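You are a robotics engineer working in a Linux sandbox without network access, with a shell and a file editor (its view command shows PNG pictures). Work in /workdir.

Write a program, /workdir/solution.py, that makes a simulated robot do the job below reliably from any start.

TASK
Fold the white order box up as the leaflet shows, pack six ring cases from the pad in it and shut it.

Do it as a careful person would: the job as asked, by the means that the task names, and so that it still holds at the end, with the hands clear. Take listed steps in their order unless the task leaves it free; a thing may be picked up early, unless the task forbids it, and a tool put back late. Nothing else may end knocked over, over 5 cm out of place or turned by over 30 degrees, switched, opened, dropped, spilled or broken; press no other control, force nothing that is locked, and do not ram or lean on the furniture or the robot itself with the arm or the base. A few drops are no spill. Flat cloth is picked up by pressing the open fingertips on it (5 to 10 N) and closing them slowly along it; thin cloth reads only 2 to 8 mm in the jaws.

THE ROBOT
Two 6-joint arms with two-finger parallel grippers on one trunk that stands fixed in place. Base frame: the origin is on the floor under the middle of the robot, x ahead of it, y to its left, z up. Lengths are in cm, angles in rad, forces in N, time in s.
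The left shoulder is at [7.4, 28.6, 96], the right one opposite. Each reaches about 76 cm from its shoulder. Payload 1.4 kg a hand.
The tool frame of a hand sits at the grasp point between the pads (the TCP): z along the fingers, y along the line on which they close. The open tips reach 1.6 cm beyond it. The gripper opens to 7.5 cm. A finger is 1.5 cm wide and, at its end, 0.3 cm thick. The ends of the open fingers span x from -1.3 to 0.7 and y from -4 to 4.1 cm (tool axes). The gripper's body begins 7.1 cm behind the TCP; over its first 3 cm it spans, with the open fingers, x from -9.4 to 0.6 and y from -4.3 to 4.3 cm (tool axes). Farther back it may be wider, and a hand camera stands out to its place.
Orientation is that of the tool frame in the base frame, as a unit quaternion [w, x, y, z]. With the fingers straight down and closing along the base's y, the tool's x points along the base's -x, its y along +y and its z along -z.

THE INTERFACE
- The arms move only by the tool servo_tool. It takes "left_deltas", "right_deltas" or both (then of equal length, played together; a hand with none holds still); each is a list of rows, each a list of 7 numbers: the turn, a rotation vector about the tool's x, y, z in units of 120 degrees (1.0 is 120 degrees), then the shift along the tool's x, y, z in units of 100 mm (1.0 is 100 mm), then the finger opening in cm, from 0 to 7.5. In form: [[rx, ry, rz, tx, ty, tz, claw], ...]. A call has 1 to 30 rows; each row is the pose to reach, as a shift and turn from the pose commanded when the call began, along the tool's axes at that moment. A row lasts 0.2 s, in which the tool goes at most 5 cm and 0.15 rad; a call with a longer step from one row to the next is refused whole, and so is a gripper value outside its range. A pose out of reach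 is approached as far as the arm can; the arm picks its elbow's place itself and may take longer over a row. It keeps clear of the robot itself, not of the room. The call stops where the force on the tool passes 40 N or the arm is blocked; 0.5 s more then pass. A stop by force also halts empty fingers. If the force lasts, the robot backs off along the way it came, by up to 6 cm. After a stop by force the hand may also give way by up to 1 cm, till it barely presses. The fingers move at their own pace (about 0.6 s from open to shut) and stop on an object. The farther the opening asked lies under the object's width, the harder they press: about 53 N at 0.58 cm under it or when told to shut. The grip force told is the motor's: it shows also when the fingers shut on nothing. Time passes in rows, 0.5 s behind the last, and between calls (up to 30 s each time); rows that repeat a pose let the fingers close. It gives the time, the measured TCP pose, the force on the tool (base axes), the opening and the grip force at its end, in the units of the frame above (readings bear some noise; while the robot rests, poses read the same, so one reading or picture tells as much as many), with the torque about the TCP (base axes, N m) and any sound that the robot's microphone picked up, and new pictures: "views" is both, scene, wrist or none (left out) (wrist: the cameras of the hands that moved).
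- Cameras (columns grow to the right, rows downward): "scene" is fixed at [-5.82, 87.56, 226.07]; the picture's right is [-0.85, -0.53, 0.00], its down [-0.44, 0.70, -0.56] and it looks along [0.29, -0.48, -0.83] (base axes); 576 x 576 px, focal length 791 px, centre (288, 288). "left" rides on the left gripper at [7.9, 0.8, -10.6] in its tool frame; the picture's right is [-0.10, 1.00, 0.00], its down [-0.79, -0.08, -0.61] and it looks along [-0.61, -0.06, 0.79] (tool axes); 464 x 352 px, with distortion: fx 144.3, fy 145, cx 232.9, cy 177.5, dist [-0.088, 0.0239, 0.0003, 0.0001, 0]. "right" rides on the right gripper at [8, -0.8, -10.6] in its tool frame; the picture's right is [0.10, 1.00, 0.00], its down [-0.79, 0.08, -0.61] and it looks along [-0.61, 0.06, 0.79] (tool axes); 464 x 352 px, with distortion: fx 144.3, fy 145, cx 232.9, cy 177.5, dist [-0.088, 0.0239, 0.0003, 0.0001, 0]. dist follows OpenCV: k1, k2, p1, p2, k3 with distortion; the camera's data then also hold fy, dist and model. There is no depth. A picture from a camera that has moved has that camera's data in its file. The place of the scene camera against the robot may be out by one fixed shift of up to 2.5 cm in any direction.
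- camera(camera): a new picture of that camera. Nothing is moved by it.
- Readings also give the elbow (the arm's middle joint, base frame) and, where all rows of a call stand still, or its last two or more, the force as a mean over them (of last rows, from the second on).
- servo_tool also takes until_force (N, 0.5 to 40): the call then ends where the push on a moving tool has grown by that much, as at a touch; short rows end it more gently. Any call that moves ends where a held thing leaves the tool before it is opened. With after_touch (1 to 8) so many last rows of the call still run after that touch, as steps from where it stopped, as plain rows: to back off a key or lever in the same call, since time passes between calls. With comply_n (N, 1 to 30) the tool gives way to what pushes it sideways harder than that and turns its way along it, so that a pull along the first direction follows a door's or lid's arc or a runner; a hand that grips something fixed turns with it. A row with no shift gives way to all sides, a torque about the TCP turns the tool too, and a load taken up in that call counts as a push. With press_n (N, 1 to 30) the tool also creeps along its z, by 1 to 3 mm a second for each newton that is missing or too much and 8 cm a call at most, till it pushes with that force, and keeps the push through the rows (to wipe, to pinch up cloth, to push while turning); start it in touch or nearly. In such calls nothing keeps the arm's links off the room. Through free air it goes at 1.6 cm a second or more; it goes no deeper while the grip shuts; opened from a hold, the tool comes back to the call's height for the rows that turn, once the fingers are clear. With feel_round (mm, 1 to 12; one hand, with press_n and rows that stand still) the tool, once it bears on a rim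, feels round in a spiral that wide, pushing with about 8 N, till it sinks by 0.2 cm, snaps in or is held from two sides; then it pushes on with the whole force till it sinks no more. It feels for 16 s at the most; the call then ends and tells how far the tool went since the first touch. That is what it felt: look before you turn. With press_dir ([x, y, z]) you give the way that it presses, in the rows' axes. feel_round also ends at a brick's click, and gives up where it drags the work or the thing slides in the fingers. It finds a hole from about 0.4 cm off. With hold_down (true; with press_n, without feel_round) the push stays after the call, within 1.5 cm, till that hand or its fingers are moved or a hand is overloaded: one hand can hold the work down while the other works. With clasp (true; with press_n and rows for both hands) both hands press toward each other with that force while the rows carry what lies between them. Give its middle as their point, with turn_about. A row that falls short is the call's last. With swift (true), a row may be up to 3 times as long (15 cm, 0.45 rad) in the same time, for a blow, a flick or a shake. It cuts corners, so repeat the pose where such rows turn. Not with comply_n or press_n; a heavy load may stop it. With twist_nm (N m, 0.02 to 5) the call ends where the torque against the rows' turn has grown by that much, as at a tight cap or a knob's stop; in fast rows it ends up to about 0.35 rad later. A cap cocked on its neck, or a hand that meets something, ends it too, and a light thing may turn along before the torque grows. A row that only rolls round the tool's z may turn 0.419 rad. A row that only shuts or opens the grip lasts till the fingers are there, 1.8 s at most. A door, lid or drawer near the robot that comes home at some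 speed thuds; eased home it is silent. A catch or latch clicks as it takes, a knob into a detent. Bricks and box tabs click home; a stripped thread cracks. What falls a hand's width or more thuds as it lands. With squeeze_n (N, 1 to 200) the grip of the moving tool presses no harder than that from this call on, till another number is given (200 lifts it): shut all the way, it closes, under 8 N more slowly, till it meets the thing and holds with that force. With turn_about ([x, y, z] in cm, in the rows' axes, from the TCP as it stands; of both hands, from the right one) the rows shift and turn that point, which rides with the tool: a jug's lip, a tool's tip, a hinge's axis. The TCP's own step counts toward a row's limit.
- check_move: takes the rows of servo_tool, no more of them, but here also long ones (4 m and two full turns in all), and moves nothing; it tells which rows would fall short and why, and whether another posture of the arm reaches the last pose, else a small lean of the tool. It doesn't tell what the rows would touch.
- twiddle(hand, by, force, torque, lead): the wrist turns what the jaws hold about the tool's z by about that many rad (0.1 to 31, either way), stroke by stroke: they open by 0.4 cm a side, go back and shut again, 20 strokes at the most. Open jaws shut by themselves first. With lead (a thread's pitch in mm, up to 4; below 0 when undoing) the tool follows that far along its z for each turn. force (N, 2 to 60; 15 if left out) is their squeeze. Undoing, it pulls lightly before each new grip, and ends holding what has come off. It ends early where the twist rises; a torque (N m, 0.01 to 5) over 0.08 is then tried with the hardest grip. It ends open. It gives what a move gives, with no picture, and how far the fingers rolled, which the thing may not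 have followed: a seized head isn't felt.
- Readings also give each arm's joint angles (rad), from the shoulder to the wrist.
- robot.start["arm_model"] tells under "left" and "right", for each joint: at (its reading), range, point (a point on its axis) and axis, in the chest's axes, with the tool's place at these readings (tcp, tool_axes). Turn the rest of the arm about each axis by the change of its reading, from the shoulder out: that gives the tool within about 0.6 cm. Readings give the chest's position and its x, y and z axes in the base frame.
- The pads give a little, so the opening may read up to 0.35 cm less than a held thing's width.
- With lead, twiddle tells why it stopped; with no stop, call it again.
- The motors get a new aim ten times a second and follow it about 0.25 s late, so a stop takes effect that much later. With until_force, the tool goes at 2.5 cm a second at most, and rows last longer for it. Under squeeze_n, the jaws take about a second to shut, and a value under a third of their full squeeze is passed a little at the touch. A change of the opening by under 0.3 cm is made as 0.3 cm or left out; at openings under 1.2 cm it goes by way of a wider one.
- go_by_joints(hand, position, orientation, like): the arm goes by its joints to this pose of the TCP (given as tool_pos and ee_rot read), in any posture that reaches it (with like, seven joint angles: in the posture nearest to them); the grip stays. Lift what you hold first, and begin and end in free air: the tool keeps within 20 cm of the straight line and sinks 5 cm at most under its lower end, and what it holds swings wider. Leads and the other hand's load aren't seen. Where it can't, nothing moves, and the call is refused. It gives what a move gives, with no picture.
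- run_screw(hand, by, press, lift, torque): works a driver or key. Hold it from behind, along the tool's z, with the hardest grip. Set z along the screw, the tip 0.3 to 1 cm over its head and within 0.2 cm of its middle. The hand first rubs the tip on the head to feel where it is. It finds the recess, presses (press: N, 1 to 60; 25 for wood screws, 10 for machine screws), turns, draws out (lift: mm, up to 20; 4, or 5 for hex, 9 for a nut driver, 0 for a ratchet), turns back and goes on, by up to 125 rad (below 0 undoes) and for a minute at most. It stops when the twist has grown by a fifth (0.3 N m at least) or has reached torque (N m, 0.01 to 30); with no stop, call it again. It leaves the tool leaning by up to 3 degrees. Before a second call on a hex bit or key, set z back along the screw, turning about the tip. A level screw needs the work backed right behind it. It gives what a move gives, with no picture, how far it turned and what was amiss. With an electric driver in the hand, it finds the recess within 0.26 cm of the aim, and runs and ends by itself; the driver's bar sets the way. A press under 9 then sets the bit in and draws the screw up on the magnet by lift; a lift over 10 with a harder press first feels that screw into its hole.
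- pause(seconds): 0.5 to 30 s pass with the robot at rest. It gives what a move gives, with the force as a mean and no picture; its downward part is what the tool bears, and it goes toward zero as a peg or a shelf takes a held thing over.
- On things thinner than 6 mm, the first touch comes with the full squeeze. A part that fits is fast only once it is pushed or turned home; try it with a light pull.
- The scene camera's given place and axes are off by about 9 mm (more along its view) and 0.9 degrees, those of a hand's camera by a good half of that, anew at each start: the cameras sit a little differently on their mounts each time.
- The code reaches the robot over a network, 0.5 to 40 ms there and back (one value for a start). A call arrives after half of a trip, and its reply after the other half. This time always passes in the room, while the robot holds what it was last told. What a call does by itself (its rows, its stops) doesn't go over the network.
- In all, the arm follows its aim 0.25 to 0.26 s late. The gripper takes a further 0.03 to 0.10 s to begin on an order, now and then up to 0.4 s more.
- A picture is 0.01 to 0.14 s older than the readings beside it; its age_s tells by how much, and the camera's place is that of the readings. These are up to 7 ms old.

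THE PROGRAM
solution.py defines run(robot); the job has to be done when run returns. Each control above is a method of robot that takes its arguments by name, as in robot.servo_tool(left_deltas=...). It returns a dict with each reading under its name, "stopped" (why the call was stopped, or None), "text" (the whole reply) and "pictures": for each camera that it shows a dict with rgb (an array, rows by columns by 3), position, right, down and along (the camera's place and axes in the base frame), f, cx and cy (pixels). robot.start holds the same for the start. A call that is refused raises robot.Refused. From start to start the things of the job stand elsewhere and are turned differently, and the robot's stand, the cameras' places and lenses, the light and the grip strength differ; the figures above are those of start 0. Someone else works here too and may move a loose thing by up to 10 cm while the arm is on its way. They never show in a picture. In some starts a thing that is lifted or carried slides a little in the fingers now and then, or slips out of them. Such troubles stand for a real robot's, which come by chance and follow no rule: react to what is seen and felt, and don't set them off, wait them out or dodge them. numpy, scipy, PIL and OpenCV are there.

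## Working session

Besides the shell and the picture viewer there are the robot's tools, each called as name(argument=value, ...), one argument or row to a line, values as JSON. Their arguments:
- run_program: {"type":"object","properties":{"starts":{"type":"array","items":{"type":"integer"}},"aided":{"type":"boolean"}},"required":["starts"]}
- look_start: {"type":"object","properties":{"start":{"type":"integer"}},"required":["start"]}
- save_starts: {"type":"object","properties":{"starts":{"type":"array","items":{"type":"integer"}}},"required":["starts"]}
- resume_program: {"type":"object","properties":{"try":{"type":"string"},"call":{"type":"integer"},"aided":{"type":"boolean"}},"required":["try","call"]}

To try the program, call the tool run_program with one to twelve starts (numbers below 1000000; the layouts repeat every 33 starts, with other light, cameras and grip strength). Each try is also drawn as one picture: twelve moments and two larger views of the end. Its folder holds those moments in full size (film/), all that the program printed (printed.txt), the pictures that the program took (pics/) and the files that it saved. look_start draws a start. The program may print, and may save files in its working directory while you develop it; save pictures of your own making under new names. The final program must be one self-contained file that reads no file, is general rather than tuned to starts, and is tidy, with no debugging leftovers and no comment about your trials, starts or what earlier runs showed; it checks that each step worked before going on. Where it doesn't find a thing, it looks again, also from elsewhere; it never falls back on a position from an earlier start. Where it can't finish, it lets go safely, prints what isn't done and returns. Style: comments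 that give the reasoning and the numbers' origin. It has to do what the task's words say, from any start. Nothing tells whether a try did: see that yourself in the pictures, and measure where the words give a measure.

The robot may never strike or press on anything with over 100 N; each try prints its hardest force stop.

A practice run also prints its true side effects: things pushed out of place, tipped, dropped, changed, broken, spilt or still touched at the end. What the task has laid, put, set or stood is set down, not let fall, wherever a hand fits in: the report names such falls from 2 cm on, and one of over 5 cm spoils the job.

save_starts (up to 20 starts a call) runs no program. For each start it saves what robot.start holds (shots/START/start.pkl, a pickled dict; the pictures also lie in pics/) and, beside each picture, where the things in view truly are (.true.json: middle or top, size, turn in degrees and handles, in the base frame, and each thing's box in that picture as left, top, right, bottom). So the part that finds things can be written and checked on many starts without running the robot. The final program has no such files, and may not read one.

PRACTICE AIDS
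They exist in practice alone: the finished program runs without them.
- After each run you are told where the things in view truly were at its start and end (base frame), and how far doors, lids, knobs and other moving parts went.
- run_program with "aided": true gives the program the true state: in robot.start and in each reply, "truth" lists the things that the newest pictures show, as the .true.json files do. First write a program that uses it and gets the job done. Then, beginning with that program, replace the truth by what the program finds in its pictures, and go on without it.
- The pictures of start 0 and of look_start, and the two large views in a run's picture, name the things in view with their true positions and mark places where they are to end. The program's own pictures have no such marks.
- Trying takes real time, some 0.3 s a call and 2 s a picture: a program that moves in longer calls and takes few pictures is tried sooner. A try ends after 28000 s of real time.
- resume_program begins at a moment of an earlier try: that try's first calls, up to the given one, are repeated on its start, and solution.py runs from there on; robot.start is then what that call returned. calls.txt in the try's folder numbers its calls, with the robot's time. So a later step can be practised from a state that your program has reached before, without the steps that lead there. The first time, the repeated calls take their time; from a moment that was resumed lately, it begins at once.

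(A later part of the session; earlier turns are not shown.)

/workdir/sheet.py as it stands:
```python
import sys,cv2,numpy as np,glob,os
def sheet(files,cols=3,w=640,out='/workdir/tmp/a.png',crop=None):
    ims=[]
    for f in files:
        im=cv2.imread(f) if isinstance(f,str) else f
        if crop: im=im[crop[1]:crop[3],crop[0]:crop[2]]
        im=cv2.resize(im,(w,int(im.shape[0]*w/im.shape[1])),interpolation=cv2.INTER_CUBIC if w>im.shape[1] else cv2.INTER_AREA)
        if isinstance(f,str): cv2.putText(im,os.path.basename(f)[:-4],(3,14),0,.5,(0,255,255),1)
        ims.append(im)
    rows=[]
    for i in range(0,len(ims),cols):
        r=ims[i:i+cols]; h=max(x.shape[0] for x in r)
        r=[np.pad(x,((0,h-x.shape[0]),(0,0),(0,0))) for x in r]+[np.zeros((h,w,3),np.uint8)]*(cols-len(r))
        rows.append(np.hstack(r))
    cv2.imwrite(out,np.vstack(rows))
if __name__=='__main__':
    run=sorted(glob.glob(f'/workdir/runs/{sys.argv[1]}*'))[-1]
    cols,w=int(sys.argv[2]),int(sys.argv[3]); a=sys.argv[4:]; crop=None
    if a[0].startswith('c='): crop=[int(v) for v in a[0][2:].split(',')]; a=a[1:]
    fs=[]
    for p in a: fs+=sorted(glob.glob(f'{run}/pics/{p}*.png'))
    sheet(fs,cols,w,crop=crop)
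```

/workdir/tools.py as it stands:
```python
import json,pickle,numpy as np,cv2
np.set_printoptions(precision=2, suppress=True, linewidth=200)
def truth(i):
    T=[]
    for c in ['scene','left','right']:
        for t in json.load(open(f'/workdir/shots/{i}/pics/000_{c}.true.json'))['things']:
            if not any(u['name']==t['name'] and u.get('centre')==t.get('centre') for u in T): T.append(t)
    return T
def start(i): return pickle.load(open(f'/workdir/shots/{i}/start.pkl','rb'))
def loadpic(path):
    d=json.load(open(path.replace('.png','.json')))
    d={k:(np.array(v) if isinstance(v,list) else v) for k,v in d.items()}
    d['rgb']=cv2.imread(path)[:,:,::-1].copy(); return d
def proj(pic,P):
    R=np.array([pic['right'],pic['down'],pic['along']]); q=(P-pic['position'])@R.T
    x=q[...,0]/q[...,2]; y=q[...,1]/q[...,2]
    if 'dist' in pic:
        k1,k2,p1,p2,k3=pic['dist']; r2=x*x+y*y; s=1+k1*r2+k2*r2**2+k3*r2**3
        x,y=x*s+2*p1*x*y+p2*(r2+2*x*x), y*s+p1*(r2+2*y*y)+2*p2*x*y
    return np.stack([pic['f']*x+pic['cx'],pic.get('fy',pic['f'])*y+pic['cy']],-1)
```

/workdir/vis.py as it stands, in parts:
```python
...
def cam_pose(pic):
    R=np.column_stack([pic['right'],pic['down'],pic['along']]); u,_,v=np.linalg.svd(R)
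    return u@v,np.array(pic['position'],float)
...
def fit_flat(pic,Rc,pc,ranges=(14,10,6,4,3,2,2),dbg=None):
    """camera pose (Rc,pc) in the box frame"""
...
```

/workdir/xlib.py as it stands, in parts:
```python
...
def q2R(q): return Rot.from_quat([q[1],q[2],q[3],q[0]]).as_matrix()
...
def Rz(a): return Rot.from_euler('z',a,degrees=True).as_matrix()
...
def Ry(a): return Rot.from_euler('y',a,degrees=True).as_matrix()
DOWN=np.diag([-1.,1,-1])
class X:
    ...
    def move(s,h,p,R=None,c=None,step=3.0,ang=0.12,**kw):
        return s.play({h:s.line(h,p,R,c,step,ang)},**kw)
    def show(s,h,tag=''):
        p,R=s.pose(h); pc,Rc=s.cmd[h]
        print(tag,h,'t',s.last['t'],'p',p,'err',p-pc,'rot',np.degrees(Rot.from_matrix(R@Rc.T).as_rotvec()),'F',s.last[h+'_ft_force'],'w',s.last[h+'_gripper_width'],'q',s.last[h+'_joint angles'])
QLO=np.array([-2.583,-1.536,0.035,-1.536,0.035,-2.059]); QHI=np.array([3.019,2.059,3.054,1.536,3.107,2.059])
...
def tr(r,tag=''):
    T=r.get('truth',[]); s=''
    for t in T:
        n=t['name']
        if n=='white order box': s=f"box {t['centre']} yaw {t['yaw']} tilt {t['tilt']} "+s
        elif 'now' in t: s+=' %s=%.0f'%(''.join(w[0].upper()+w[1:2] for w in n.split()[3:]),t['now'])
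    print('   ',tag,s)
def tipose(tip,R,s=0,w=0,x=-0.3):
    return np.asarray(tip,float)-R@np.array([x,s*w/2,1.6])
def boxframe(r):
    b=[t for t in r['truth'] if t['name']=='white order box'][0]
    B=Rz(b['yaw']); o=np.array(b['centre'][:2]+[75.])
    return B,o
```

run_program(
  starts=[11],
  aided=true,
)

```text
start 11: the program ran to its end; ended at 19 s after 13 calls; force stops 0; side effects: none; picture: runs/005_start11/film.png
truly, at the start (base frame, cm): white order box middle [46.7, 11.7, 75.1], turned 11.0 degrees; ring case middle [47.0, -24.7, 76.9], turned -17.0 degrees; white order box inside top [46.6, 11.8, 75.3], turned 11.0 degrees; ring case middle [44.4, -32.8, 76.9], turned -22.0 degrees; ring case middle [49.6, -16.6, 76.9], turned -14.0 degrees; ring case middle [42.0, -14.2, 76.9], turned -21.0 degrees; ring case middle [36.8, -30.4, 76.9], turned -15.0 degrees; ring case middle [39.4, -22.3, 76.9], turned -13.0 degrees; white order box left front ear middle [36.4, -1.3, 75.1], turned to -0.0 degrees (shut 90.0, open 0.0); white order box left side middle [34.3, 9.2, 75.1], turned to 0.0 degrees (shut 90.0, open 0.0); white order box left back ear middle [32.2, 19.6, 75.1], turned to 0.0 degrees (shut 90.0, open 0.0); white order box front wall middle [48.7, 1.3, 75.1], turned to -0.0 degrees (shut 90.0, open 0.0); white order box wall top middle [49.3, -1.5, 75.1], turned to 0.0 degrees (shut 90.0, open 0.0); white order box inner wall middle [49.8, -4.2, 75.1], turned to 0.0 degrees (shut 90.0, open 0.0); pad middle [43.2, -23.5, 75.3], turned -18.0 degrees; white order box back wall middle [44.6, 22.1, 75.1], turned to -0.0 degrees (shut 90.0, open 0.0)
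truly, at the end (base frame, cm): white order box middle [46.6, 11.6, 75.1], turned 11.0 degrees; ring case middle [47.0, -24.7, 76.9], turned -17.0 degrees; white order box inside top [46.6, 11.8, 75.3], turned 11.0 degrees; ring case middle [44.4, -32.8, 76.9], turned -22.0 degrees; ring case middle [49.6, -16.6, 76.9], turned -14.0 degrees; ring case middle [42.0, -14.2, 76.9], turned -21.0 degrees; ring case middle [36.8, -30.4, 76.9], turned -15.0 degrees; ring case middle [39.4, -22.3, 76.9], turned -13.0 degrees; white order box left side middle [34.2, 9.2, 75.2], turned to 0.2 degrees (shut 90.0, open 0.0); white order box left back ear middle [32.2, 19.6, 75.2], turned to 0.0 degrees (shut 90.0, open 0.0); white order box left front ear middle [36.3, -1.4, 75.2], turned to 0.0 degrees (shut 90.0, open 0.0); white order box back wall middle [44.5, 22.1, 75.2], turned to 0.0 degrees (shut 90.0, open 0.0); white order box front wall middle [48.6, 1.2, 75.2], turned to 0.0 degrees (shut 90.0, open 0.0); white order box wall top middle [49.2, -1.5, 75.2], turned to -0.0 degrees (shut 90.0, open 0.0); white order box left lid wing middle [31.2, 30.0, 75.2], turned to 0.0 degrees (shut 90.0, open 0.0); white order box inner wall middle [49.7, -4.2, 75.2], turned to -0.0 degrees (shut 90.0, open 0.0)
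truly, parts that move: white order box left front ear turns from 90 (shut) to 0 (open) degrees: -0 at the start, -0 to -0 on the way, 0 at the end; white order box left side turns from 90 (shut) to 0 (open) degrees: 0 at the start, 0 to 0.3 on the way, 0.2 at the end; white order box left back ear turns from 90 (shut) to 0 (open) degrees: 0 at the start, 0 to 0 on the way, 0 at the end; white order box front wall turns from 90 (shut) to 0 (open) degrees: -0 at the start, -0 to -0 on the way, 0 at the end; white order box wall top turns from 90 (shut) to 0 (open) degrees: 0 at the start, 0 to 0 on the way, -0 at the end; white order box inner wall turns from 90 (shut) to 0 (open) degrees: 0 at the start, 0 to 0 on the way, -0 at the end; white order box back wall turns from 90 (shut) to 0 (open) degrees: -0 at the start, -0 to 0.1 on the way, 0 at the end; white order box left lid wing turns from 90 (shut) to 0 (open) degrees: 0 at the start, 0 to 0 on the way, 0 at the end
-0 LeLiWi=0 InWa=-0
(-8.4, -1.5, np.float64(4.373093682904011), np.float64(6.230381057236406)) left t 7.3 p [34.93  9.74 77.11] err [-0.54 -0.08  1.78] rot [ 0.59 -0.08 -0.06] F [-3.7, -0.5, 9.7] w 6.16 q [0.668, 0.723, 0.0, 1.714, 0.761, 1.522, -0.714]
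    g 0.0
     box [46.6, 11.6, 75.1] yaw 11.0 tilt 0  LeSi=0 LeBaEa=0 LeFrEa=0 BaWa=0 FrWa=0 WaTo=-0 LeLiWi=0 InWa=-0
(-8.4, -1.5, np.float64(11.774451123311723), np.float64(6.171775136633809)) left t 8.3 p [35.22  9.79 77.52] err [-0.53 -0.09  1.82] rot [0.39 0.58 0.46] F [-3.5, 1.0, 7.1] w 6.12 q [0.62, 0.803, 0.0, 1.566, 0.929, 1.421, -0.761]
    g 0.1
     box [46.6, 11.6, 75.1] yaw 11.0 tilt 0  LeSi=0 LeBaEa=0 LeFrEa=0 BaWa=0 FrWa=0 WaTo=-0 InWa=-0 LeLiWi=0
(-8.4, -1.5, np.float64(19.233492270840287), np.float64(6.074939047968184)) left t 9.2 p [35.49  9.88 77.9 ] err [-0.61 -0.07  1.89] rot [0.47 0.7  0.43] F [-3.1, 0.7, 6.9] w 6.12 q [0.578, 0.894, 0.0, 1.408, 1.098, 1.337, -0.822]
    g 0.1
     box [46.6, 11.6, 75.1] yaw 11.0 tilt 0  LeSi=0 LeBaEa=0 LeFrEa=0 BaWa=0 FrWa=0 WaTo=-0 InWa=-0 LeLiWi=0
(-8.4, -1.5, np.float64(26.782026440171983), np.float64(5.941148334449405)) left t 10.1 p [35.84 10.   78.18] err [-0.66 -0.02  1.91] rot [0.62 0.84 0.69] F [-3.8, 1.0, 6.2] w 5.8 q [0.539, 1.009, 0.0, 1.223, 1.283, 1.262, -0.881]
    g 0.2
     box [46.6, 11.6, 75.1] yaw 11.0 tilt 0  LeSi=0 LeBaEa=0 LeFrEa=0 BaWa=0 FrWa=0 WaTo=-0 InWa=-0 LeLiWi=0
(-8.4, -1.5, np.float64(34.45564290956797), np.float64(5.7722206300588565)) left t 11.1 p [36.25 10.12 78.44] err [-0.7   0.01  1.99] rot [0.51 1.46 0.7 ] F [-4.6, 2.2, 6.6] w 5.8 q [0.503, 1.159, 0.0, 0.984, 1.506, 1.19, -0.958]
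    g 0.0
     box [46.6, 11.6, 75.1] yaw 11.0 tilt 0  LeSi=0 LeBaEa=0 LeFrEa=0 BaWa=0 FrWa=0 WaTo=-0 InWa=-0 LeLiWi=0
(-8.4, -1.5, np.float64(34.45564290956797), 7.5) left t 11.8 p [35.63  9.91 78.95] err [-0.62 -0.06  2.01] rot [0.32 2.03 1.08] F [3.2, -2.6, 6.4] w 7.45 q [0.51, 1.134, 0.0, 1.016, 1.503, 1.176, -0.951]
    g 0.0
     box [46.6, 11.6, 75.1] yaw 11.0 tilt 0  LeSi=0 LeBaEa=0 LeFrEa=0 BaWa=0 FrWa=0 WaTo=-0 InWa=-0 LeLiWi=0
(-8.4, 5, 0, 7.5) left t 13.6 p [34.78  9.72 81.47] err [ 0.06  0.04 -0.13] rot [-0.05  0.48  0.28] F [2.5, -1.4, -0.6] w 7.49 q [0.689, 0.592, 0.0, 1.735, 0.822, 1.566, -0.682]
    g 0.1
     box [46.6, 11.6, 75.1] yaw 11.0 tilt 0  LeSi=0 LeBaEa=0 LeFrEa=0 BaWa=0 FrWa=0 WaTo=-0 LeLiWi=0 InWa=-0
     box [46.6, 11.6, 75.1] yaw 11.0 tilt 0  LeSi=0 LeBaEa=0 LeFrEa=0 BaWa=0 FrWa=0 WaTo=-0 LeLiWi=0 InWa=-0
```

```bash
cd /workdir; cut -c1-150 runs/005_start11/printed.txt | head -15;  python3 sheet.py 005 2 700 c=130,90,340,250 003_left 005_left
```

```text
(-8.4, 4, -3, 7.5) left t 3.0 p [34.57  9.63 80.84] err [-0.07 -0.03  0.44] rot [-0.13  0.06  0.12] F [-0.3, 0.8, 0.9] w 7.49 q [0.714, 0.569, 0.0, 1.
    g 0.0
     box [46.7, 11.7, 75.1] yaw 11.0 tilt 0  LeSi=0 LeBaEa=0 LeFrEa=-0 BaWa=-0 FrWa=-0 WaTo=0 LeLiWi=0 InWa=0
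(-8.4, 1, -3, 7.5) left t 3.7 p [34.57  9.89 77.78] err [-0.07  0.23  0.38] rot [-0.05 -0.02  0.12] F [-1.8, 1.2, 0.3] w 7.49 q [0.71, 0.63, 0.0, 1.84
    g 0.0
     box [46.7, 11.7, 75.1] yaw 11.0 tilt 0  LeSi=0 LeBaEa=0 LeFrEa=-0 BaWa=-0 FrWa=-0 WaTo=0 LeLiWi=0 InWa=0
(-8.4, -1.5, -3, 7.5) left t 4.4 p [34.69  9.64 76.82] err [ 0.05 -0.02  1.92] rot [-0.04 -0.02 -0.04] F [-2.3, 2.9, 10.5] w 7.49 q [0.714, 0.66, 0.0,
    g 0.1
     box [46.7, 11.7, 75.1] yaw 11.0 tilt 0  LeSi=0 LeBaEa=0 LeFrEa=-0 BaWa=-0 FrWa=-0 WaTo=0 LeLiWi=0 InWa=0
(-8.4, -1.5, -3, 6.8) left t 5.7 p [34.69  9.7  76.78] err [-0.29 -0.03  1.86] rot [0.07 0.48 0.13] F [-2.6, 0.3, 8.4] w 6.91 q [0.71, 0.667, 0.0, 1.8
    g 1.2
     box [46.6, 11.7, 75.1] yaw 11.0 tilt 0  LeSi=0 LeBaEa=0 LeFrEa=0 BaWa=0 FrWa=0 WaTo=-0 LeLiWi=0 InWa=-0
(-8.4, -1.5, -3, 6.4) left t 6.4 p [34.76  9.71 76.77] err [-0.42 -0.06  1.84] rot [ 0.45  0.76 -0.02] F [-4.2, -0.5, 9.6] w 6.44 q [0.71, 0.674, 0.0,
    g 4.6
     box [46.5, 11.6, 75.1] yaw 11.0 tilt 0  LeSi=0 LeBaEa=0 LeFrEa=0 BaWa=0 FrWa=0 WaTo=-0 LeLiWi=0 InWa=-0
```

View /workdir/tmp/a.png

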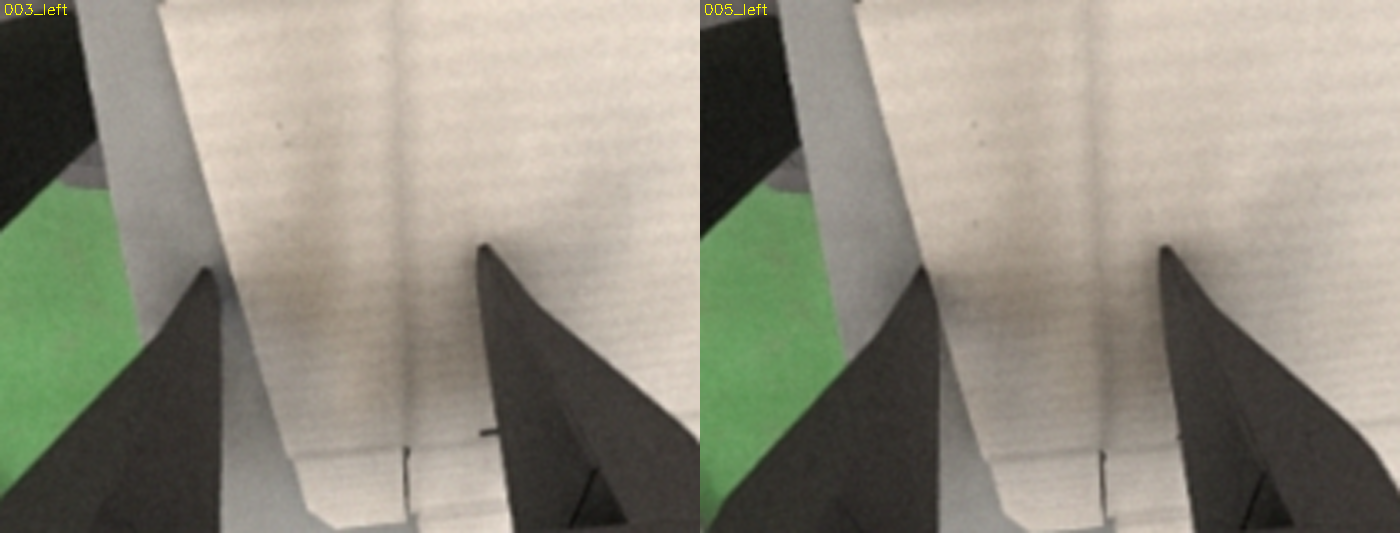

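```bash
cd /workdir; cat >> xlib.py <<'E'
def ang(r,name):
    for t in r['truth']:
        if t['name']=='white order box '+name: return t['now']
E
sed -i "s/print(tag,h,'t',s.last\['t'\],'p',p,'err',p-pc,'rot',np.degrees(Rot.from_matrix(R@Rc.T).as_rotvec()),'F',s.last\[h+'_ft_force'\],'w',s.last\[h+'_gripper_width'\],'q',s.last\[h+'_joint angles'\])/print(tag,h[0],s.last['t'],'p',p,'e',p-pc,'r',np.degrees(Rot.from_matrix(R@Rc.T).as_rotvec()).round(1),'F',s.last[h+'_ft_force'],'w',s.last[h+'_gripper_width'],'g',s.last[h+'_grasp_force'])/" xlib.py
cat > exp3.py <<'E'
def run(robot):
    x=X(robot); B,o=boxframe(robot.start)
    W=lambda *p:o+B@np.array(p,float)
    h='left'
    def P(tipx,z,al,w):
        R=B@Ry(al)@Rz(-90)@DOWN
        return (tipose(W(tipx,0,z),R,1,w),R,w)
    def go(*a,c=None,**k):
        p,R,w=P(*a); r=x.move(h,p,R,w if c is None else c,**k); x.show(h,' '.join('%.1f'%v for v in a)); print('      side',ang(r,'left side')); return r
    go(-8.4,4,-3,7.5,views='wrist')
    for sq,pz in((8,-2.5),(14,-3.5)):
        B,o=boxframe(x.last)
        go(-8.4,1,-4,7.5)
        go(-8.4,pz,-4,7.5)
        go(-8.4,pz,-4,6.6,c=5.5,squeeze_n=sq)
        go(-8.4,pz,-4,6.6,c=5.5,views='wrist')
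        for al in(-2,0,3,6,10,15,20):
            r=go(-8.4,pz,al,6.5,c=5.5)
        if ang(r,'left side')>5: break
        go(-8.4,3,0,7.5)
    go(-8.4,pz,al,6.5,c=5.5,views='both')
    go(-8.4,pz,al,7.5)
    go(-8.4,5,0,7.5,views='both')
    tr(robot.pause(seconds=5))
E
cat xlib.py exp3.py > solution.py
```

```text
(no output)
```

run_program(
  starts=[11],
  aided=true,
)

```text
start 11: the program ran to its end; ended at 32 s after 29 calls; force stops 2, the hardest at 40 N; side effects: none; picture: runs/006_start11/film.png
truly, at the start (base frame, cm): white order box middle [46.7, 11.7, 75.1], turned 11.0 degrees; ring case middle [47.0, -24.7, 76.9], turned -17.0 degrees; white order box inside top [46.6, 11.8, 75.3], turned 11.0 degrees; ring case middle [44.4, -32.8, 76.9], turned -22.0 degrees; ring case middle [49.6, -16.6, 76.9], turned -14.0 degrees; ring case middle [42.0, -14.2, 76.9], turned -21.0 degrees; ring case middle [36.8, -30.4, 76.9], turned -15.0 degrees; ring case middle [39.4, -22.3, 76.9], turned -13.0 degrees; white order box left front ear middle [36.4, -1.3, 75.1], turned to -0.0 degrees (shut 90.0, open 0.0); white order box left side middle [34.3, 9.2, 75.1], turned to 0.0 degrees (shut 90.0, open 0.0); white order box left back ear middle [32.2, 19.6, 75.1], turned to 0.0 degrees (shut 90.0, open 0.0); white order box front wall middle [48.7, 1.3, 75.1], turned to -0.0 degrees (shut 90.0, open 0.0); white order box wall top middle [49.3, -1.5, 75.1], turned to 0.0 degrees (shut 90.0, open 0.0); white order box inner wall middle [49.8, -4.2, 75.1], turned to 0.0 degrees (shut 90.0, open 0.0); pad middle [43.2, -23.5, 75.3], turned -18.0 degrees; white order box back wall middle [44.6, 22.1, 75.1], turned to -0.0 degrees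 (shut 90.0, open 0.0)
truly, at the end (base frame, cm): white order box middle [46.2, 11.5, 75.1], turned 11.0 degrees; ring case middle [47.0, -24.7, 76.9], turned -17.0 degrees; white order box inside top [46.2, 11.7, 75.3], turned 11.0 degrees; ring case middle [44.4, -32.8, 76.9], turned -22.0 degrees; ring case middle [49.6, -16.6, 76.9], turned -14.0 degrees; ring case middle [42.0, -14.2, 76.9], turned -21.0 degrees; ring case middle [36.8, -30.4, 76.9], turned -15.0 degrees; ring case middle [39.4, -22.3, 76.9], turned -13.0 degrees; white order box left side middle [33.8, 9.2, 75.3], turned to 4.2 degrees (shut 90.0, open 0.0); white order box left back ear middle [31.9, 19.6, 75.3], turned to 0.1 degrees (shut 90.0, open 0.0); white order box left front ear middle [35.8, -1.4, 75.3], turned to 0.0 degrees (shut 90.0, open 0.0); white order box back wall middle [44.2, 22.0, 75.2], turned to 0.0 degrees (shut 90.0, open 0.0); white order box front wall middle [48.2, 1.1, 75.2], turned to 0.0 degrees (shut 90.0, open 0.0); white order box wall top middle [48.7, -1.6, 75.2], turned to -0.0 degrees (shut 90.0, open 0.0); white order box inner wall middle [49.2, -4.3, 75.2], turned to -0.0 degrees (shut 90.0, open 0.0); white order box left lid wing middle [30.9, 30.0, 75.2], turned to 0.0 degrees (shut 90.0, open 0.0)
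truly, parts that move: white order box left front ear turns from 90 (shut) to 0 (open) degrees: -0 at the start, -0 to -0 on the way, 0 at the end; white order box left side turns from 90 (shut) to 0 (open) degrees: 0 at the start, 0 to 21.7 on the way, 4.2 at the end; white order box left back ear turns from 90 (shut) to 0 (open) degrees: 0 at the start, 0 to 0.1 on the way, 0.1 at the end; white order box front wall turns from 90 (shut) to 0 (open) degrees: -0 at the start, -0 to -0 on the way, 0 at the end; white order box wall top turns from 90 (shut) to 0 (open) degrees: 0 at the start, 0 to 0 on the way, -0 at the end; white order box inner wall turns from 90 (shut) to 0 (open) degrees: 0 at the start, 0 to 0 on the way, -0 at the end; white order box back wall turns from 90 (shut) to 0 (open) degrees: -0 at the start, -0 to 0.1 on the way, 0 at the end; white order box left lid wing turns from 90 (shut) to 0 (open) degrees: 0 at the start, 0 to 0 on the way, 0 at the end
0.78 -0.13  2.63] r [0.5 1.  0.6] F [-3.7, 0.3, 9.9] w 5.58 g 0.1
      side 0.2
-8.4 3.0 0.0 7.5 l 13.2 p [34.66  9.79 79.35] e [-0.06  0.11 -0.25] r [0.  0.7 0.2] F [0.4, -0.8, 0.2] w 7.49 g 0.1
      side 0.2
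-8.4 1.0 -4.0 7.5 l 13.9 p [34.55  9.62 77.58] e [ 0.03 -0.04  0.25] r [-0.3 -0.   0.2] F [-1.1, 0.1, 1.5] w 7.49 g 0.1
      side 0.2
STOP stopped in row 2 (left hand): the force on the tool passed its limit at 40 N (the readings are from after the stop); the commanded pose is now the measured one []
-8.4 -3.5 -4.0 7.5 l 14.8 p [34.54  9.64 76.98] e [0. 0. 0.] r [0. 0. 0.] F [0.2, 0.6, 1.9] w 7.49 g 0.0
      side 0.2
-8.4 -3.5 -4.0 6.6 l 16.2 p [34.33  9.62 76.66] e [-0.63 -0.12  3.79] r [0.8 1.5 0.2] F [-3.9, 0.3, 23.5] w 6.3 g 7.1
      side 0.2
-8.4 -3.5 -4.0 6.6 l 17.0 p [34.12  9.61 76.67] e [-0.84 -0.13  3.8 ] r [1.3 1.4 0.2] F [-5.9, -1.3, 24.9] w 5.83 g 10.4
      side 0.2
-8.4 -3.5 -2.0 6.5 l 17.7 p [34.07  9.58 76.68] e [-0.98 -0.18  3.69] r [2.  0.3 0.2] F [-6.8, -0.6, 21.4] w 5.72 g 11.5
      side 0.9
-8.4 -3.5 0.0 6.5 l 18.4 p [34.14  9.61 76.75] e [-0.97 -0.16  3.65] r [2.1 0.4 0.1] F [-9.6, -0.3, 22.1] w 5.72 g 11.4
      side 3.2
-8.4 -3.5 3.0 6.5 l 19.1 p [34.26  9.63 76.92] e [-0.93 -0.16  3.65] r [1.9 0.6 0.1] F [-7.2, -1.7, 19.4] w 5.69 g 11.0
      side 7.1
-8.4 -3.5 6.0 6.5 l 19.9 p [34.39  9.66 77.1 ] e [-0.9  -0.15  3.67] r [ 1.9  0.9 -0.1] F [-6.7, -1.0, 18.1] w 5.69 g 9.6
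      side 11.2
-8.4 -3.5 10.0 6.5 l 20.6 p [34.53  9.69 77.28] e [-0.9  -0.14  3.64] r [ 1.6  1.  -0.2] F [-6.6, 0.3, 18.0] w 5.65 g 8.0
      side 16.1
-8.4 -3.5 15.0 6.5 l 21.3 p [34.75  9.71 77.54] e [-0.87 -0.16  3.65] r [1.3 1.3 0. ] F [-1.7, -1.8, 13.9] w 5.62 g 5.9
      side 21.7
-8.4 -3.5 20.0 6.5 l 22.0 p [35.05  9.8  77.68] e [-0.79 -0.11  3.56] r [1.  1.5 0.8] F [-4.1, 0.1, 15.3] w 5.44 g 0.1
      side 4.2
-8.4 3.0 0.0 7.5 l 23.2 p [34.56  9.77 79.45] e [-0.06  0.09 -0.15] r [0.2 0.6 0.2] F [3.4, -2.0, -0.8] w 7.49 g 0.1
      side 4.2
-8.4 -3.5 20.0 6.5 l 24.6 p [35.83  9.49 77.65] e [-0.01 -0.42  3.53] r [ 0.4 -0.4  0.7] F [-1.2, -0.8, 16.7] w 5.54 g 0.0
      side 4.2
-8.4 -3.5 20.0 7.5 l 25.3 p [35.07  9.3  78.06] e [-0.31 -0.52  3.77] r [0.4 0.9 0.9] F [0.1, -1.5, 15.9] w 7.45 g 0.0
      side 4.2
-8.4 5.0 0.0 7.5 l 26.4 p [34.78  9.5  81.6 ] e [ 0.16 -0.18  0.  ] r [0.1 0.2 0.3] F [1.1, -1.4, 0.1] w 7.49 g 0.1
      side 4.2
     box [46.2, 11.5, 75.1] yaw 11.0 tilt 0  LeSi=4 LeBaEa=0 LeFrEa=0 BaWa=0 FrWa=0 WaTo=-0 InWa=-0 LeLiWi=0
```

```bash
cd /workdir
cat > exp3.py <<'E'
def run(robot):
    x=X(robot); B,o=boxframe(robot.start)
    W=lambda *p:o+B@np.array(p,float)
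    h='left'
    def P(tipx,z,al,w):
        R=B@Ry(al)@Rz(-90)@DOWN
        return (tipose(W(tipx,0,z),R,1,w),R,w)
    def go(*a,c=None,**k):
        p,R,w=P(*a); r=x.move(h,p,R,w if c is None else c,**k); x.show(h,' '.join('%.1f'%v for v in a)); print('      side',ang(r,'left side'),[(t['centre'],t['tilt']) for t in r['truth'] if t['name']=='white order box']); return r
    go(-8.4,3,-2,7.5,views='wrist')
    pz=-3
    go(-8.4,pz,-2,7.5,step=.5)
    go(-8.4,pz,-2,6.6,c=6,squeeze_n=12)
    go(-8.4,pz,-2,6.5,c=5)
    for al,w in((2,6.4),(8,6.3),(14,6.2),(20,6),(28,5.8),(30,5),(25,4)):
        r=go(-8.4,pz,al,w,c=w-1,views='both' if al==28 else 'none')
    go(-8.8,pz,15,2.5,c=1.5)
    go(-9.5,pz,5,1.2,c=0.5)
    go(-9.9,pz,0,0.3,c=0,views='both')
    for al in(0,10,20,30,36):
        B,o=boxframe(x.last)
        go(-9.9,-1.5,al,0.3,c=0,step=1)
        go(-9.9,-1.5,0,0.3,c=0,step=1)
        go(-8.5,1,0,5,step=1)
        print('REST',al,ang(robot.pause(seconds=1),'left side'),ang(robot.pause(seconds=10),'left side'))
        go(-9.9,-1.5,0,0.3,c=0,step=.5)
    go(-8.5,1,0,5,step=1)
    go(-8.4,8,0,7.5,views='both')
    tr(robot.pause(seconds=30)); tr(robot.pause(seconds=30)); tr(robot.pause(seconds=30))
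E
cat xlib.py exp3.py > solution.py
```

```text
(no output)
```

run_program(
  starts=[11],
  aided=true,
)

```text
start 11: the program ran to its end; ended at 205 s after 49 calls; force stops 0; side effects: none; picture: runs/007_start11/film.png
truly, at the start (base frame, cm): white order box middle [46.7, 11.7, 75.1], turned 11.0 degrees; ring case middle [47.0, -24.7, 76.9], turned -17.0 degrees; white order box inside top [46.6, 11.8, 75.3], turned 11.0 degrees; ring case middle [44.4, -32.8, 76.9], turned -22.0 degrees; ring case middle [49.6, -16.6, 76.9], turned -14.0 degrees; ring case middle [42.0, -14.2, 76.9], turned -21.0 degrees; ring case middle [36.8, -30.4, 76.9], turned -15.0 degrees; ring case middle [39.4, -22.3, 76.9], turned -13.0 degrees; white order box left front ear middle [36.4, -1.3, 75.1], turned to -0.0 degrees (shut 90.0, open 0.0); white order box left side middle [34.3, 9.2, 75.1], turned to 0.0 degrees (shut 90.0, open 0.0); white order box left back ear middle [32.2, 19.6, 75.1], turned to 0.0 degrees (shut 90.0, open 0.0); white order box front wall middle [48.7, 1.3, 75.1], turned to -0.0 degrees (shut 90.0, open 0.0); white order box wall top middle [49.3, -1.5, 75.1], turned to 0.0 degrees (shut 90.0, open 0.0); white order box inner wall middle [49.8, -4.2, 75.1], turned to 0.0 degrees (shut 90.0, open 0.0); pad middle [43.2, -23.5, 75.3], turned -18.0 degrees; white order box back wall middle [44.6, 22.1, 75.1], turned to -0.0 degrees (shut 90.0, open 0.0)
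truly, at the end (base frame, cm): white order box middle [36.4, 9.1, 75.1], turned 4.0 degrees; ring case middle [47.0, -24.7, 76.9], turned -17.0 degrees; white order box inside top [36.4, 9.3, 75.3], turned 4.0 degrees; ring case middle [44.4, -32.8, 76.9], turned -22.0 degrees; ring case middle [49.6, -16.6, 76.9], turned -14.0 degrees; ring case middle [42.0, -14.2, 76.9], turned -21.0 degrees; ring case middle [36.8, -30.4, 76.9], turned -15.0 degrees; ring case middle [39.4, -22.3, 76.9], turned -13.0 degrees; white order box left side middle [23.8, 8.3, 75.3], turned to 2.3 degrees (shut 90.0, open 0.0); white order box left back ear middle [23.2, 18.9, 75.3], turned to 0.0 degrees (shut 90.0, open 0.0); white order box left front ear middle [24.5, -2.4, 75.3], turned to 0.1 degrees (shut 90.0, open 0.0); white order box back wall middle [35.8, 19.7, 75.2], turned to 0.0 degrees (shut 90.0, open 0.0); white order box front wall middle [37.1, -1.5, 75.2], turned to 0.3 degrees (shut 90.0, open 0.0); white order box wall top middle [37.3, -4.3, 75.2], turned to 0.0 degrees (shut 90.0, open 0.0); white order box inner wall middle [37.4, -7.0, 75.2], turned to 0.0 degrees (shut 90.0, open 0.0); white order box left lid wing middle [23.6, 29.4, 75.2], turned to 0.0 degrees (shut 90.0, open 0.0)
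truly, parts that move: white order box left front ear turns from 90 (shut) to 0 (open) degrees: -0 at the start, -0 to 0.1 on the way, 0.1 at the end; white order box left side turns from 90 (shut) to 0 (open) degrees: 0 at the start, 0 to 13.4 on the way, 2.3 at the end; white order box left back ear turns from 90 (shut) to 0 (open) degrees: 0 at the start, 0 to 0.1 on the way, 0 at the end; white order box front wall turns from 90 (shut) to 0 (open) degrees: -0 at the start, -0 to 0.3 on the way, 0.3 at the end; white order box wall top turns from 90 (shut) to 0 (open) degrees: 0 at the start, 0 to 0.1 on the way, 0 at the end; white order box inner wall turns from 90 (shut) to 0 (open) degrees: 0 at the start, 0 to 0 on the way, 0 at the end; white order box back wall turns from 90 (shut) to 0 (open) degrees: -0 at the start, -0 to 0.1 on the way, 0 at the end; white order box left lid wing turns from 90 (shut) to 0 (open) degrees: 0 at the start, 0 to 0 on the way, 0 at the end
1.5, 8.4] w 0.0 g 0.6
      side 2.2 [([42.3, 10.3, 75.1], 0)]
-9.9 -1.5 0.0 0.3 l 58.5 p [34.36  9.16 76.94] e [ 1.67 -0.41  1.84] r [ 0.1 -3.6  0.1] F [2.1, -0.8, 10.2] w 0.0 g 0.1
      side 2.2 [([42.3, 10.3, 75.1], 0)]
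-8.5 1.0 0.0 5.0 l 59.6 p [31.93  9.63 77.31] e [ 0.18  0.17 -0.29] r [ 0.6 -0.2 -0. ] F [0.1, -0.4, -0.1] w 5.0 g 0.0
      side 2.3 [([40.9, 10.0, 75.1], 0)]
REST 20 2.3 2.3
-9.9 -1.5 0.0 0.3 l 73.3 p [32.27  9.4  76.89] e [-0.42 -0.17  1.79] r [ 0.2 -0.1  0.1] F [-4.5, 0.6, 11.6] w 2.63 g 0.0
      side 2.1 [([40.9, 10.0, 75.1], 0)]
-9.9 -1.5 30.0 0.3 l 74.8 p [33.12  9.35 76.78] e [1.43 0.02 1.82] r [ 0.3 -3.1  0. ] F [1.2, 2.6, 7.8] w 0.0 g 12.0
      side 2.2 [([40.4, 9.9, 75.1], 0)]
-9.9 -1.5 0.0 0.3 l 76.4 p [32.43  9.07 76.95] e [ 1.56 -0.18  1.85] r [ 0.  -3.4  0.3] F [2.0, -0.6, 12.4] w 0.0 g 12.9
      side 2.2 [([40.4, 9.9, 75.1], 0)]
-8.5 1.0 0.0 5.0 l 77.5 p [29.99  9.51 77.24] e [ 0.06  0.36 -0.36] r [ 0.7 -0.1 -0.3] F [0.4, -0.2, -1.2] w 4.97 g 0.1
      side 2.3 [([38.8, 9.5, 75.2], 0)]
REST 30 2.3 2.3
-9.9 -1.5 0.0 0.3 l 91.9 p [30.76  9.24 76.94] e [-0.11 -0.01  1.84] r [ 0.6 -0.1  0.1] F [-0.3, -0.7, 9.6] w 1.3 g 0.0
      side 2.1 [([38.8, 9.4, 75.1], 0)]
-9.9 -1.5 36.0 0.3 l 93.7 p [30.63  9.15 76.76] e [0.91 0.08 1.88] r [-0.1 -2.1  0.2] F [1.2, 1.3, 8.2] w 0.0 g 32.5
      side 2.2 [([37.6, 9.2, 75.1], 0)]
-9.9 -1.5 0.0 0.3 l 95.4 p [29.8   8.83 76.96] e [ 1.05 -0.17  1.86] r [ 0.2 -2.5  0.5] F [1.5, -0.9, 12.8] w 0.0 g 32.3
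      side 2.2 [([37.6, 9.2, 75.1], 0)]
-8.5 1.0 0.0 5.0 l 96.5 p [27.83  9.35 77.29] e [ 0.02  0.42 -0.31] r [ 0.7 -0.1 -0. ] F [1.8, -0.5, -0.7] w 5.04 g 0.1
      side 2.3 [([36.4, 9.1, 75.2], 0)]
REST 36 2.3 2.3
-9.9 -1.5 0.0 0.3 l 110.8 p [28.67  9.1  76.94] e [-0.08  0.1   1.84] r [0.9 0.1 0.2] F [-3.0, 1.0, 9.6] w 1.87 g 0.0
      side 2.3 [([36.3, 9.1, 75.1], 0)]
-8.5 1.0 0.0 5.0 l 112.0 p [28.06  8.89 77.55] e [ 0.25 -0.04 -0.05] r [0.3 0.  0.3] F [1.3, -1.1, -1.3] w 4.97 g 0.2
      side 2.3 [([36.4, 9.1, 75.1], 0)]
-8.4 8.0 0.0 7.5 l 113.1 p [26.63  9.1  84.46] e [-0.03  0.25 -0.14] r [0.5 0.2 0.2] F [-0.1, -0.3, -1.7] w 7.49 g 0.0
      side 2.3 [([36.4, 9.1, 75.1], 0)]
     box [36.4, 9.1, 75.1] yaw 4.0 tilt 0  LeSi=2 LeBaEa=0 LeFrEa=0 BaWa=0 FrWa=0 WaTo=0 InWa=0 LeLiWi=0
     box [36.4, 9.1, 75.1] yaw 4.0 tilt 0  LeSi=2 LeBaEa=0 LeFrEa=0 BaWa=0 FrWa=0 WaTo=0 InWa=0 LeLiWi=0
     box [36.4, 9.1, 75.1] yaw 4.0 tilt 0  LeSi=2 LeBaEa=0 LeFrEa=0 BaWa=0 FrWa=0 WaTo=0 InWa=0 LeLiWi=0
```

```bash
cd /workdir; cut -c1-150 runs/007_start11/printed.txt | paste - - | head -14 | cut -c1-200
```

```text
-8.4 3.0 -2.0 7.5 l 3.0 p [34.61  9.59 79.87] e [-0.05 -0.08  0.4 ] r [-0.1  0.1 -0. ] F [0.6, -0.2, 1.4] w 7.49 g 0.0	      side 0.0 [([46.7, 11.7, 75.1], 0)]
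-8.4 -3.0 -2.0 7.5 l 5.9 p [34.69  9.5  76.67] e [ 0.03 -0.17  3.2 ] r [ 0.4 -0.2 -0. ] F [-4.0, 1.6, 17.6] w 7.49 g 0.0	      side 0.0 [([46.7, 11.7, 75.1], 0)]
-8.4 -3.0 -2.0 6.6 l 7.1 p [34.94  9.53 76.7 ] e [-0.16 -0.22  3.22] r [ 1.2 -0.1 -0. ] F [-4.2, -1.2, 17.9] w 6.73 g 11.3	      side 0.0 [([46.6, 11.6, 75.1], 0)]
-8.4 -3.0 -2.0 6.5 l 12.6 p [34.93  9.53 76.7 ] e [-0.22 -0.23  3.21] r [ 1.2 -0.1 -0. ] F [-4.5, -0.4, 17.2] w 6.7 g 11.1	      side 0.0 [([46.6, 11.6, 75.1], 0)]
-8.4 -3.0 2.0 6.4 l 13.4 p [35.03  9.56 76.86] e [-0.28 -0.23  3.15] r [ 1.7 -0.7 -0.2] F [-7.0, 0.1, 16.9] w 6.7 g 10.4	      side 4.6 [([46.6, 11.6, 75.1], 0)]
-8.4 -3.0 8.0 6.3 l 14.1 p [35.24  9.64 77.21] e [-0.31 -0.2   3.19] r [ 1.4 -0.5 -0.3] F [-5.8, 1.2, 15.4] w 6.62 g 7.5	      side 13.4 [([46.6, 11.6, 75.1], 0)]
-8.4 -3.0 14.0 6.2 l 15.6 p [35.95  9.71 77.42] e [ 0.13 -0.18  3.12] r [ 1.  -0.5  0.5] F [0.3, -1.9, 13.8] w 5.29 g 0.0	      side 2.4 [([46.5, 11.6, 75.1], 0)]
-8.4 -3.0 20.0 6.0 l 16.3 p [36.27  9.82 77.57] e [ 0.1  -0.14  3.04] r [ 0.4 -0.7  0.3] F [-2.0, 1.5, 12.0] w 4.93 g 0.1	      side 2.4 [([46.4, 11.6, 75.1], 0)]
-8.4 -3.0 28.0 5.8 l 17.2 p [36.59  9.9  77.84] e [-0.03 -0.15  3.07] r [ 0.5 -0.3  0.8] F [-0.7, 0.6, 10.7] w 4.93 g 0.1	      side 2.4 [([46.4, 11.6, 75.1], 0)]
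-8.4 -3.0 30.0 5.0 l 18.0 p [36.9   9.99 77.68] e [-0.16 -0.14  3.04] r [0.5 0.4 0.9] F [-2.5, 2.2, 9.3] w 3.92 g 0.0	      side 2.4 [([46.3, 11.5, 75.1], 0)]
-8.4 -3.0 25.0 4.0 l 18.7 p [36.96  9.87 77.45] e [-0.32 -0.3   3.15] r [-0.5  1.5  1.3] F [4.1, -2.7, 12.2] w 3.24 g 0.0	      side 2.4 [([46.3, 11.5, 75.1], 0)]
-8.8 -3.0 15.0 2.5 l 19.6 p [37.09  9.89 77.07] e [-0.14 -0.27  3.2 ] r [-0.5  1.1  1.3] F [3.0, -3.0, 12.1] w 1.87 g 0.0	      side 2.4 [([46.1, 11.5, 75.1], 0)]
-9.5 -3.0 5.0 1.2 l 21.1 p [37.37  9.94 76.8 ] e [ 0.5  -0.15  3.15] r [-0.1 -1.   0.9] F [-2.7, 0.5, 15.6] w 0.43 g 0.2	      side 2.4 [([46.1, 11.4, 75.1], 0)]
-9.9 -3.0 0.0 0.3 l 22.4 p [37.4   9.86 76.83] e [ 0.62 -0.22  3.23] r [ 0.2 -1.4  0.7] F [-0.5, -0.3, 16.2] w 0.0 g 29.7	      side 2.4 [([46.1, 11.4, 75.1], 0)]
```

```bash
cd /workdir
cat > t1.py <<'E'
from tools import *; from vis import *; from xlib import Rz,q2R; from sheet import sheet
for i in range(33):
    b=[t for t in truth(i) if t['name']=='white order box'][0]; st=start(i)
    B=Rz(b['yaw']); o=np.array(b['centre'][:2]+[75]); s='%2d'%i
    for c in('left','scene'):
        pic=st['pictures'][c]; R,p=cam_pose(pic); R0,p0=B.T@R,B.T@(p-o)
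        R1,p1,e,n,_=fit_flat(pic,R0,p0,(16,16,12,10,8,6,4,3,2,2))
        s+=f' | {e:.2f} {n:3d} d {B@(p1-p0)} r {np.degrees(Rot.from_matrix(B@R1@R0.T@B.T).as_rotvec()).round(1)}'
    pic=st['pictures']['left']; R,p=cam_pose(pic); Rt=q2R(st['left_ee_rot'])
    print(s,Rt.T@(p-st['left_tool_pos']),pic['f'],pic['rgb'].shape[:2], st['pictures']['scene']['f'])
E
python3 t1.py
```

```text
 0 | 0.15 199 d [1.28 0.92 0.47] r [ 4.5  3.8 -1.4] | 0.20 267 d [ 0.4   0.18 -1.83] r [ 0.5  0.2 -0.8] [  8.01   0.75 -10.67] 144.3 (352, 464) 791.3
 1 | 0.17 244 d [ 1.01  0.02 -0.11] r [3.2 1.7 0.5] | 0.16 305 d [ 0.39 -0.16 -0.93] r [0.2 0.4 0.5] [  7.97   0.73 -10.67] 144.3 (352, 464) 545.7
 2 | 0.14 205 d [-0.05  0.41  0.78] r [ 0.3  0.3 -5.4] | 0.20 254 d [-0.7  -0.33  0.23] r [ 0.1  0.6 -0.2] [  7.86   0.85 -10.66] 144.3 (352, 464) 548.5
 3 | 0.17 265 d [-0.36 -0.83  0.34] r [ 2.8 -0.8  2.2] | 0.21 305 d [ 0.64  0.43 -1.16] r [ 0.6  0.1 -0.8] [  8.04   0.69 -10.68] 144.3 (352, 464) 520.4
 4 | 0.17 248 d [ 0.4  -0.63 -0.06] r [1.9 0.9 3.3] | 0.21 286 d [ 0.25 -2.26 -0.4 ] r [0.9 0.3 0.1] [  7.96   0.82 -10.67] 144.3 (352, 464) 768.6
 5 | 0.17 282 d [-0.26  0.36 -0.48] r [ 1.4 -2.4 -1.5] | 0.18 305 d [ 1.24  0.88 -1.47] r [ 0.3  0.2 -0. ] [  7.93   0.68 -10.67] 144.3 (352, 464) 556.6
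 6 | 0.16 259 d [-0.74 -1.27 -0.21] r [-3.6 -2.8  4.7] | 0.15 237 d [ 0.19 -0.13 -1.44] r [-0.8  0.2 -0.7] [  8.02   0.86 -10.66] 144.3 (352, 464) 578.1
 7 | 0.17 253 d [ 0.18 -0.43 -0.27] r [0.9 1.4 2.6] | 0.16 295 d [-0.46  0.57 -0.45] r [-0.9  0.8  0. ] [  7.98   0.68 -10.68] 144.3 (352, 464) 534.9
 8 | 0.17 244 d [ 1.08  0.21 -0.48] r [2.8 1.8 1.1] | 0.13 296 d [-1.85 -0.59 -0.64] r [-0.3 -0.3  0.2] [  7.92   0.85 -10.68] 144.3 (352, 464) 601.9
 9 | 0.17 257 d [-0.   -0.47 -0.72] r [-2.2  0.1  1.9] | 0.20 305 d [-0.04  0.25 -0.51] r [ 0.  -0.7  0.4] [  7.93   0.7  -10.67] 144.3 (352, 464) 518.8
10 | 0.16 250 d [-0.47 -0.4   0.33] r [1.5 1.4 4. ] | 0.15 187 d [ 0.35  1.09 -2.45] r [ 0.5 -0.1  0.5] [  7.86   0.69 -10.65] 144.3 (352, 464) 570.9
11 | 0.16 273 d [ 0.06 -0.05 -1.34] r [ 1.3  0.  -0.3] | 0.21 304 d [ 1.09  0.04 -0.51] r [-0.5 -0.5 -0.2] [  8.03   0.82 -10.69] 144.3 (352, 464) 550.7
12 | 0.18 239 d [ 0.66  0.4  -0.37] r [1.2 1.5 0.3] | 0.20 302 d [ 0.45 -1.97 -0.14] r [ 0.7 -0.2  0.4] [  7.94   0.91 -10.68] 144.3 (352, 464) 527.4
13 | 0.18 234 d [-1.46 -1.27 -0.64] r [-2.3 -4.9 -1.5] | 0.21 305 d [ 1.91 -0.49 -0.57] r [-0.2  0.  -0.3] [  8.08   0.85 -10.7 ] 144.3 (352, 464) 531.1
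14 | 0.18 269 d [-0.46 -0.03 -0.01] r [ 2.5  0.3 -0.7] | 0.15 297 d [-0.58 -1.13 -0.14] r [-0.5  0.1 -0.1] [  7.88   0.83 -10.68] 144.3 (352, 464) 791.3
15 | 0.18 264 d [-0.12 -0.56 -0.48] r [-0.2 -0.6  3.8] | 0.15 252 d [ 0.16  0.64 -2.3 ] r [-0.4 -0.1 -0.6] [  8.03   0.75 -10.65] 144.3 (352, 464) 791.3
16 | 0.18 237 d [-1.58 -1.16 -0.38] r [-1.3 -4.   0.9] | 0.13 299 d [-2.31 -1.55 -0.66] r [-0.2  0.5  0.4] [  7.86   0.81 -10.69] 144.3 (352, 464) 555.3
17 | 0.18 215 d [ 1.25  0.38 -0.77] r [2.5 3.  2.4] | 0.37 122 d [ 11.01  -0.35 -17.11] r [7.9 2.8 5.2] [  7.85   0.83 -10.67] 144.3 (352, 464) 791.3
18 | 0.16 219 d [ 0.38 -0.15  0.85] r [2.7 1.9 2.1] | 0.21 289 d [-0.74 -0.49 -0.43] r [-0.8  0.5 -0.7] [  7.83   0.83 -10.67] 144.3 (352, 464) 532.5
19 | 0.17 284 d [-0.61 -0.37 -0.35] r [ 1.7 -1.4  0.6] | 0.12 305 d [-1.49  0.97 -1.68] r [ 0.2 -0.9  1.6] [  7.93   0.68 -10.67] 144.3 (352, 464) 522.7
20 | 0.16 237 d [-0.07  0.34  0.42] r [ 3.6  1.2 -1.4] | 0.13 289 d [-2.47  0.93 -0.29] r [ 1.  -0.6 -0.3] [  7.85   0.73 -10.69] 144.3 (352, 464) 763.2
21 | 0.17 275 d [-0.72 -0.   -0.72] r [ 1.9 -2.1 -4.4] | 0.21 293 d [ 1.52 -0.95 -0.74] r [-0.4  0.2 -0.7] [  8.01   0.84 -10.68] 144.3 (352, 464) 493.1
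22 | 0.19 290 d [-1.11 -0.1  -0.13] r [ 2.  -1.2 -2.8] | 0.14 305 d [-1.5  -3.21 -2.77] r [ 0.4 -0.5  0.5] [  7.85   0.86 -10.67] 144.3 (352, 464) 536.0
23 | 0.16 266 d [-1.63 -0.27  0.34] r [-3.4 -3.3 -3.9] | 0.19 259 d [-0.26  0.23 -1.56] r [-0.8 -1.1 -1.5] [  8.05   0.76 -10.68] 144.3 (352, 464) 492.5
24 | 0.16 191 d [-0.39 -1.   -1.12] r [-1.2 -4.1 -0.8] | 0.21 227 d [-1.07  1.04 -0.97] r [-1.3 -0.2 -0.3] [  7.88   0.77 -10.67] 144.3 (352, 464) 600.1
25 | 0.16 246 d [ 0.99  0.41 -0.58] r [ 2.8  1.3 -1.3] | 0.10 238 d [ 0.76  0.94 -0.65] r [-0.2  0.6  0.6] [  8.     0.65 -10.69] 144.3 (352, 464) 548.2
26 | 0.20 250 d [ 0.69  0.83 -0.48] r [ 2.3  0.8 -2.9] | 0.16 305 d [-0.55 -0.45 -0.92] r [ 0.1  0.2 -1. ] [  7.88   0.67 -10.65] 144.3 (352, 464) 571.6
27 | 0.16 246 d [0.79 0.45 0.16] r [-1.9  1.6 -0.8] | 0.13 305 d [-0.41  0.49 -0.88] r [ 0.  -0.5  0. ] [  8.02   0.7  -10.66] 144.3 (352, 464) 540.0
28 | 0.17 227 d [-0.03 -0.49 -0.03] r [-1.4  0.8  1.8] | 0.20 254 d [-0.95 -1.46 -2.4 ] r [-0.5 -1.6 -0.4] [  7.8    0.83 -10.66] 144.3 (352, 464) 521.1
29 | 0.19 240 d [-0.    0.37 -0.6 ] r [-0.9  1.4  1. ] | 0.14 228 d [ 0.82  1.31 -0.55] r [-0.1 -1.   0.7] [  7.96   0.72 -10.65] 144.3 (352, 464) 791.3
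30 | 0.16 254 d [-0.14 -0.61 -0.94] r [3.  0.1 1.7] | 0.22 303 d [ 1.94 -0.22 -0.34] r [-0.6 -0.4 -0.3] [  8.03   0.75 -10.69] 144.3 (352, 464) 520.3
31 | 0.14 245 d [-0.8  -0.42  0.23] r [-3.2 -1.   2.2] | 0.15 165 d [ 0.69  1.29 -1.86] r [ 0.3  0.  -0.3] [  8.03   0.7  -10.68] 144.3 (352, 464) 671.3
32 | 0.19 275 d [ 0.32 -0.17 -0.5 ] r [ 1.4 -0.7  0.6] | 0.19 226 d [-1.24 -1.23 -0.61] r [-0.2  1.   0.5] [  7.88   0.84 -10.65] 144.3 (352, 464) 670.4
```

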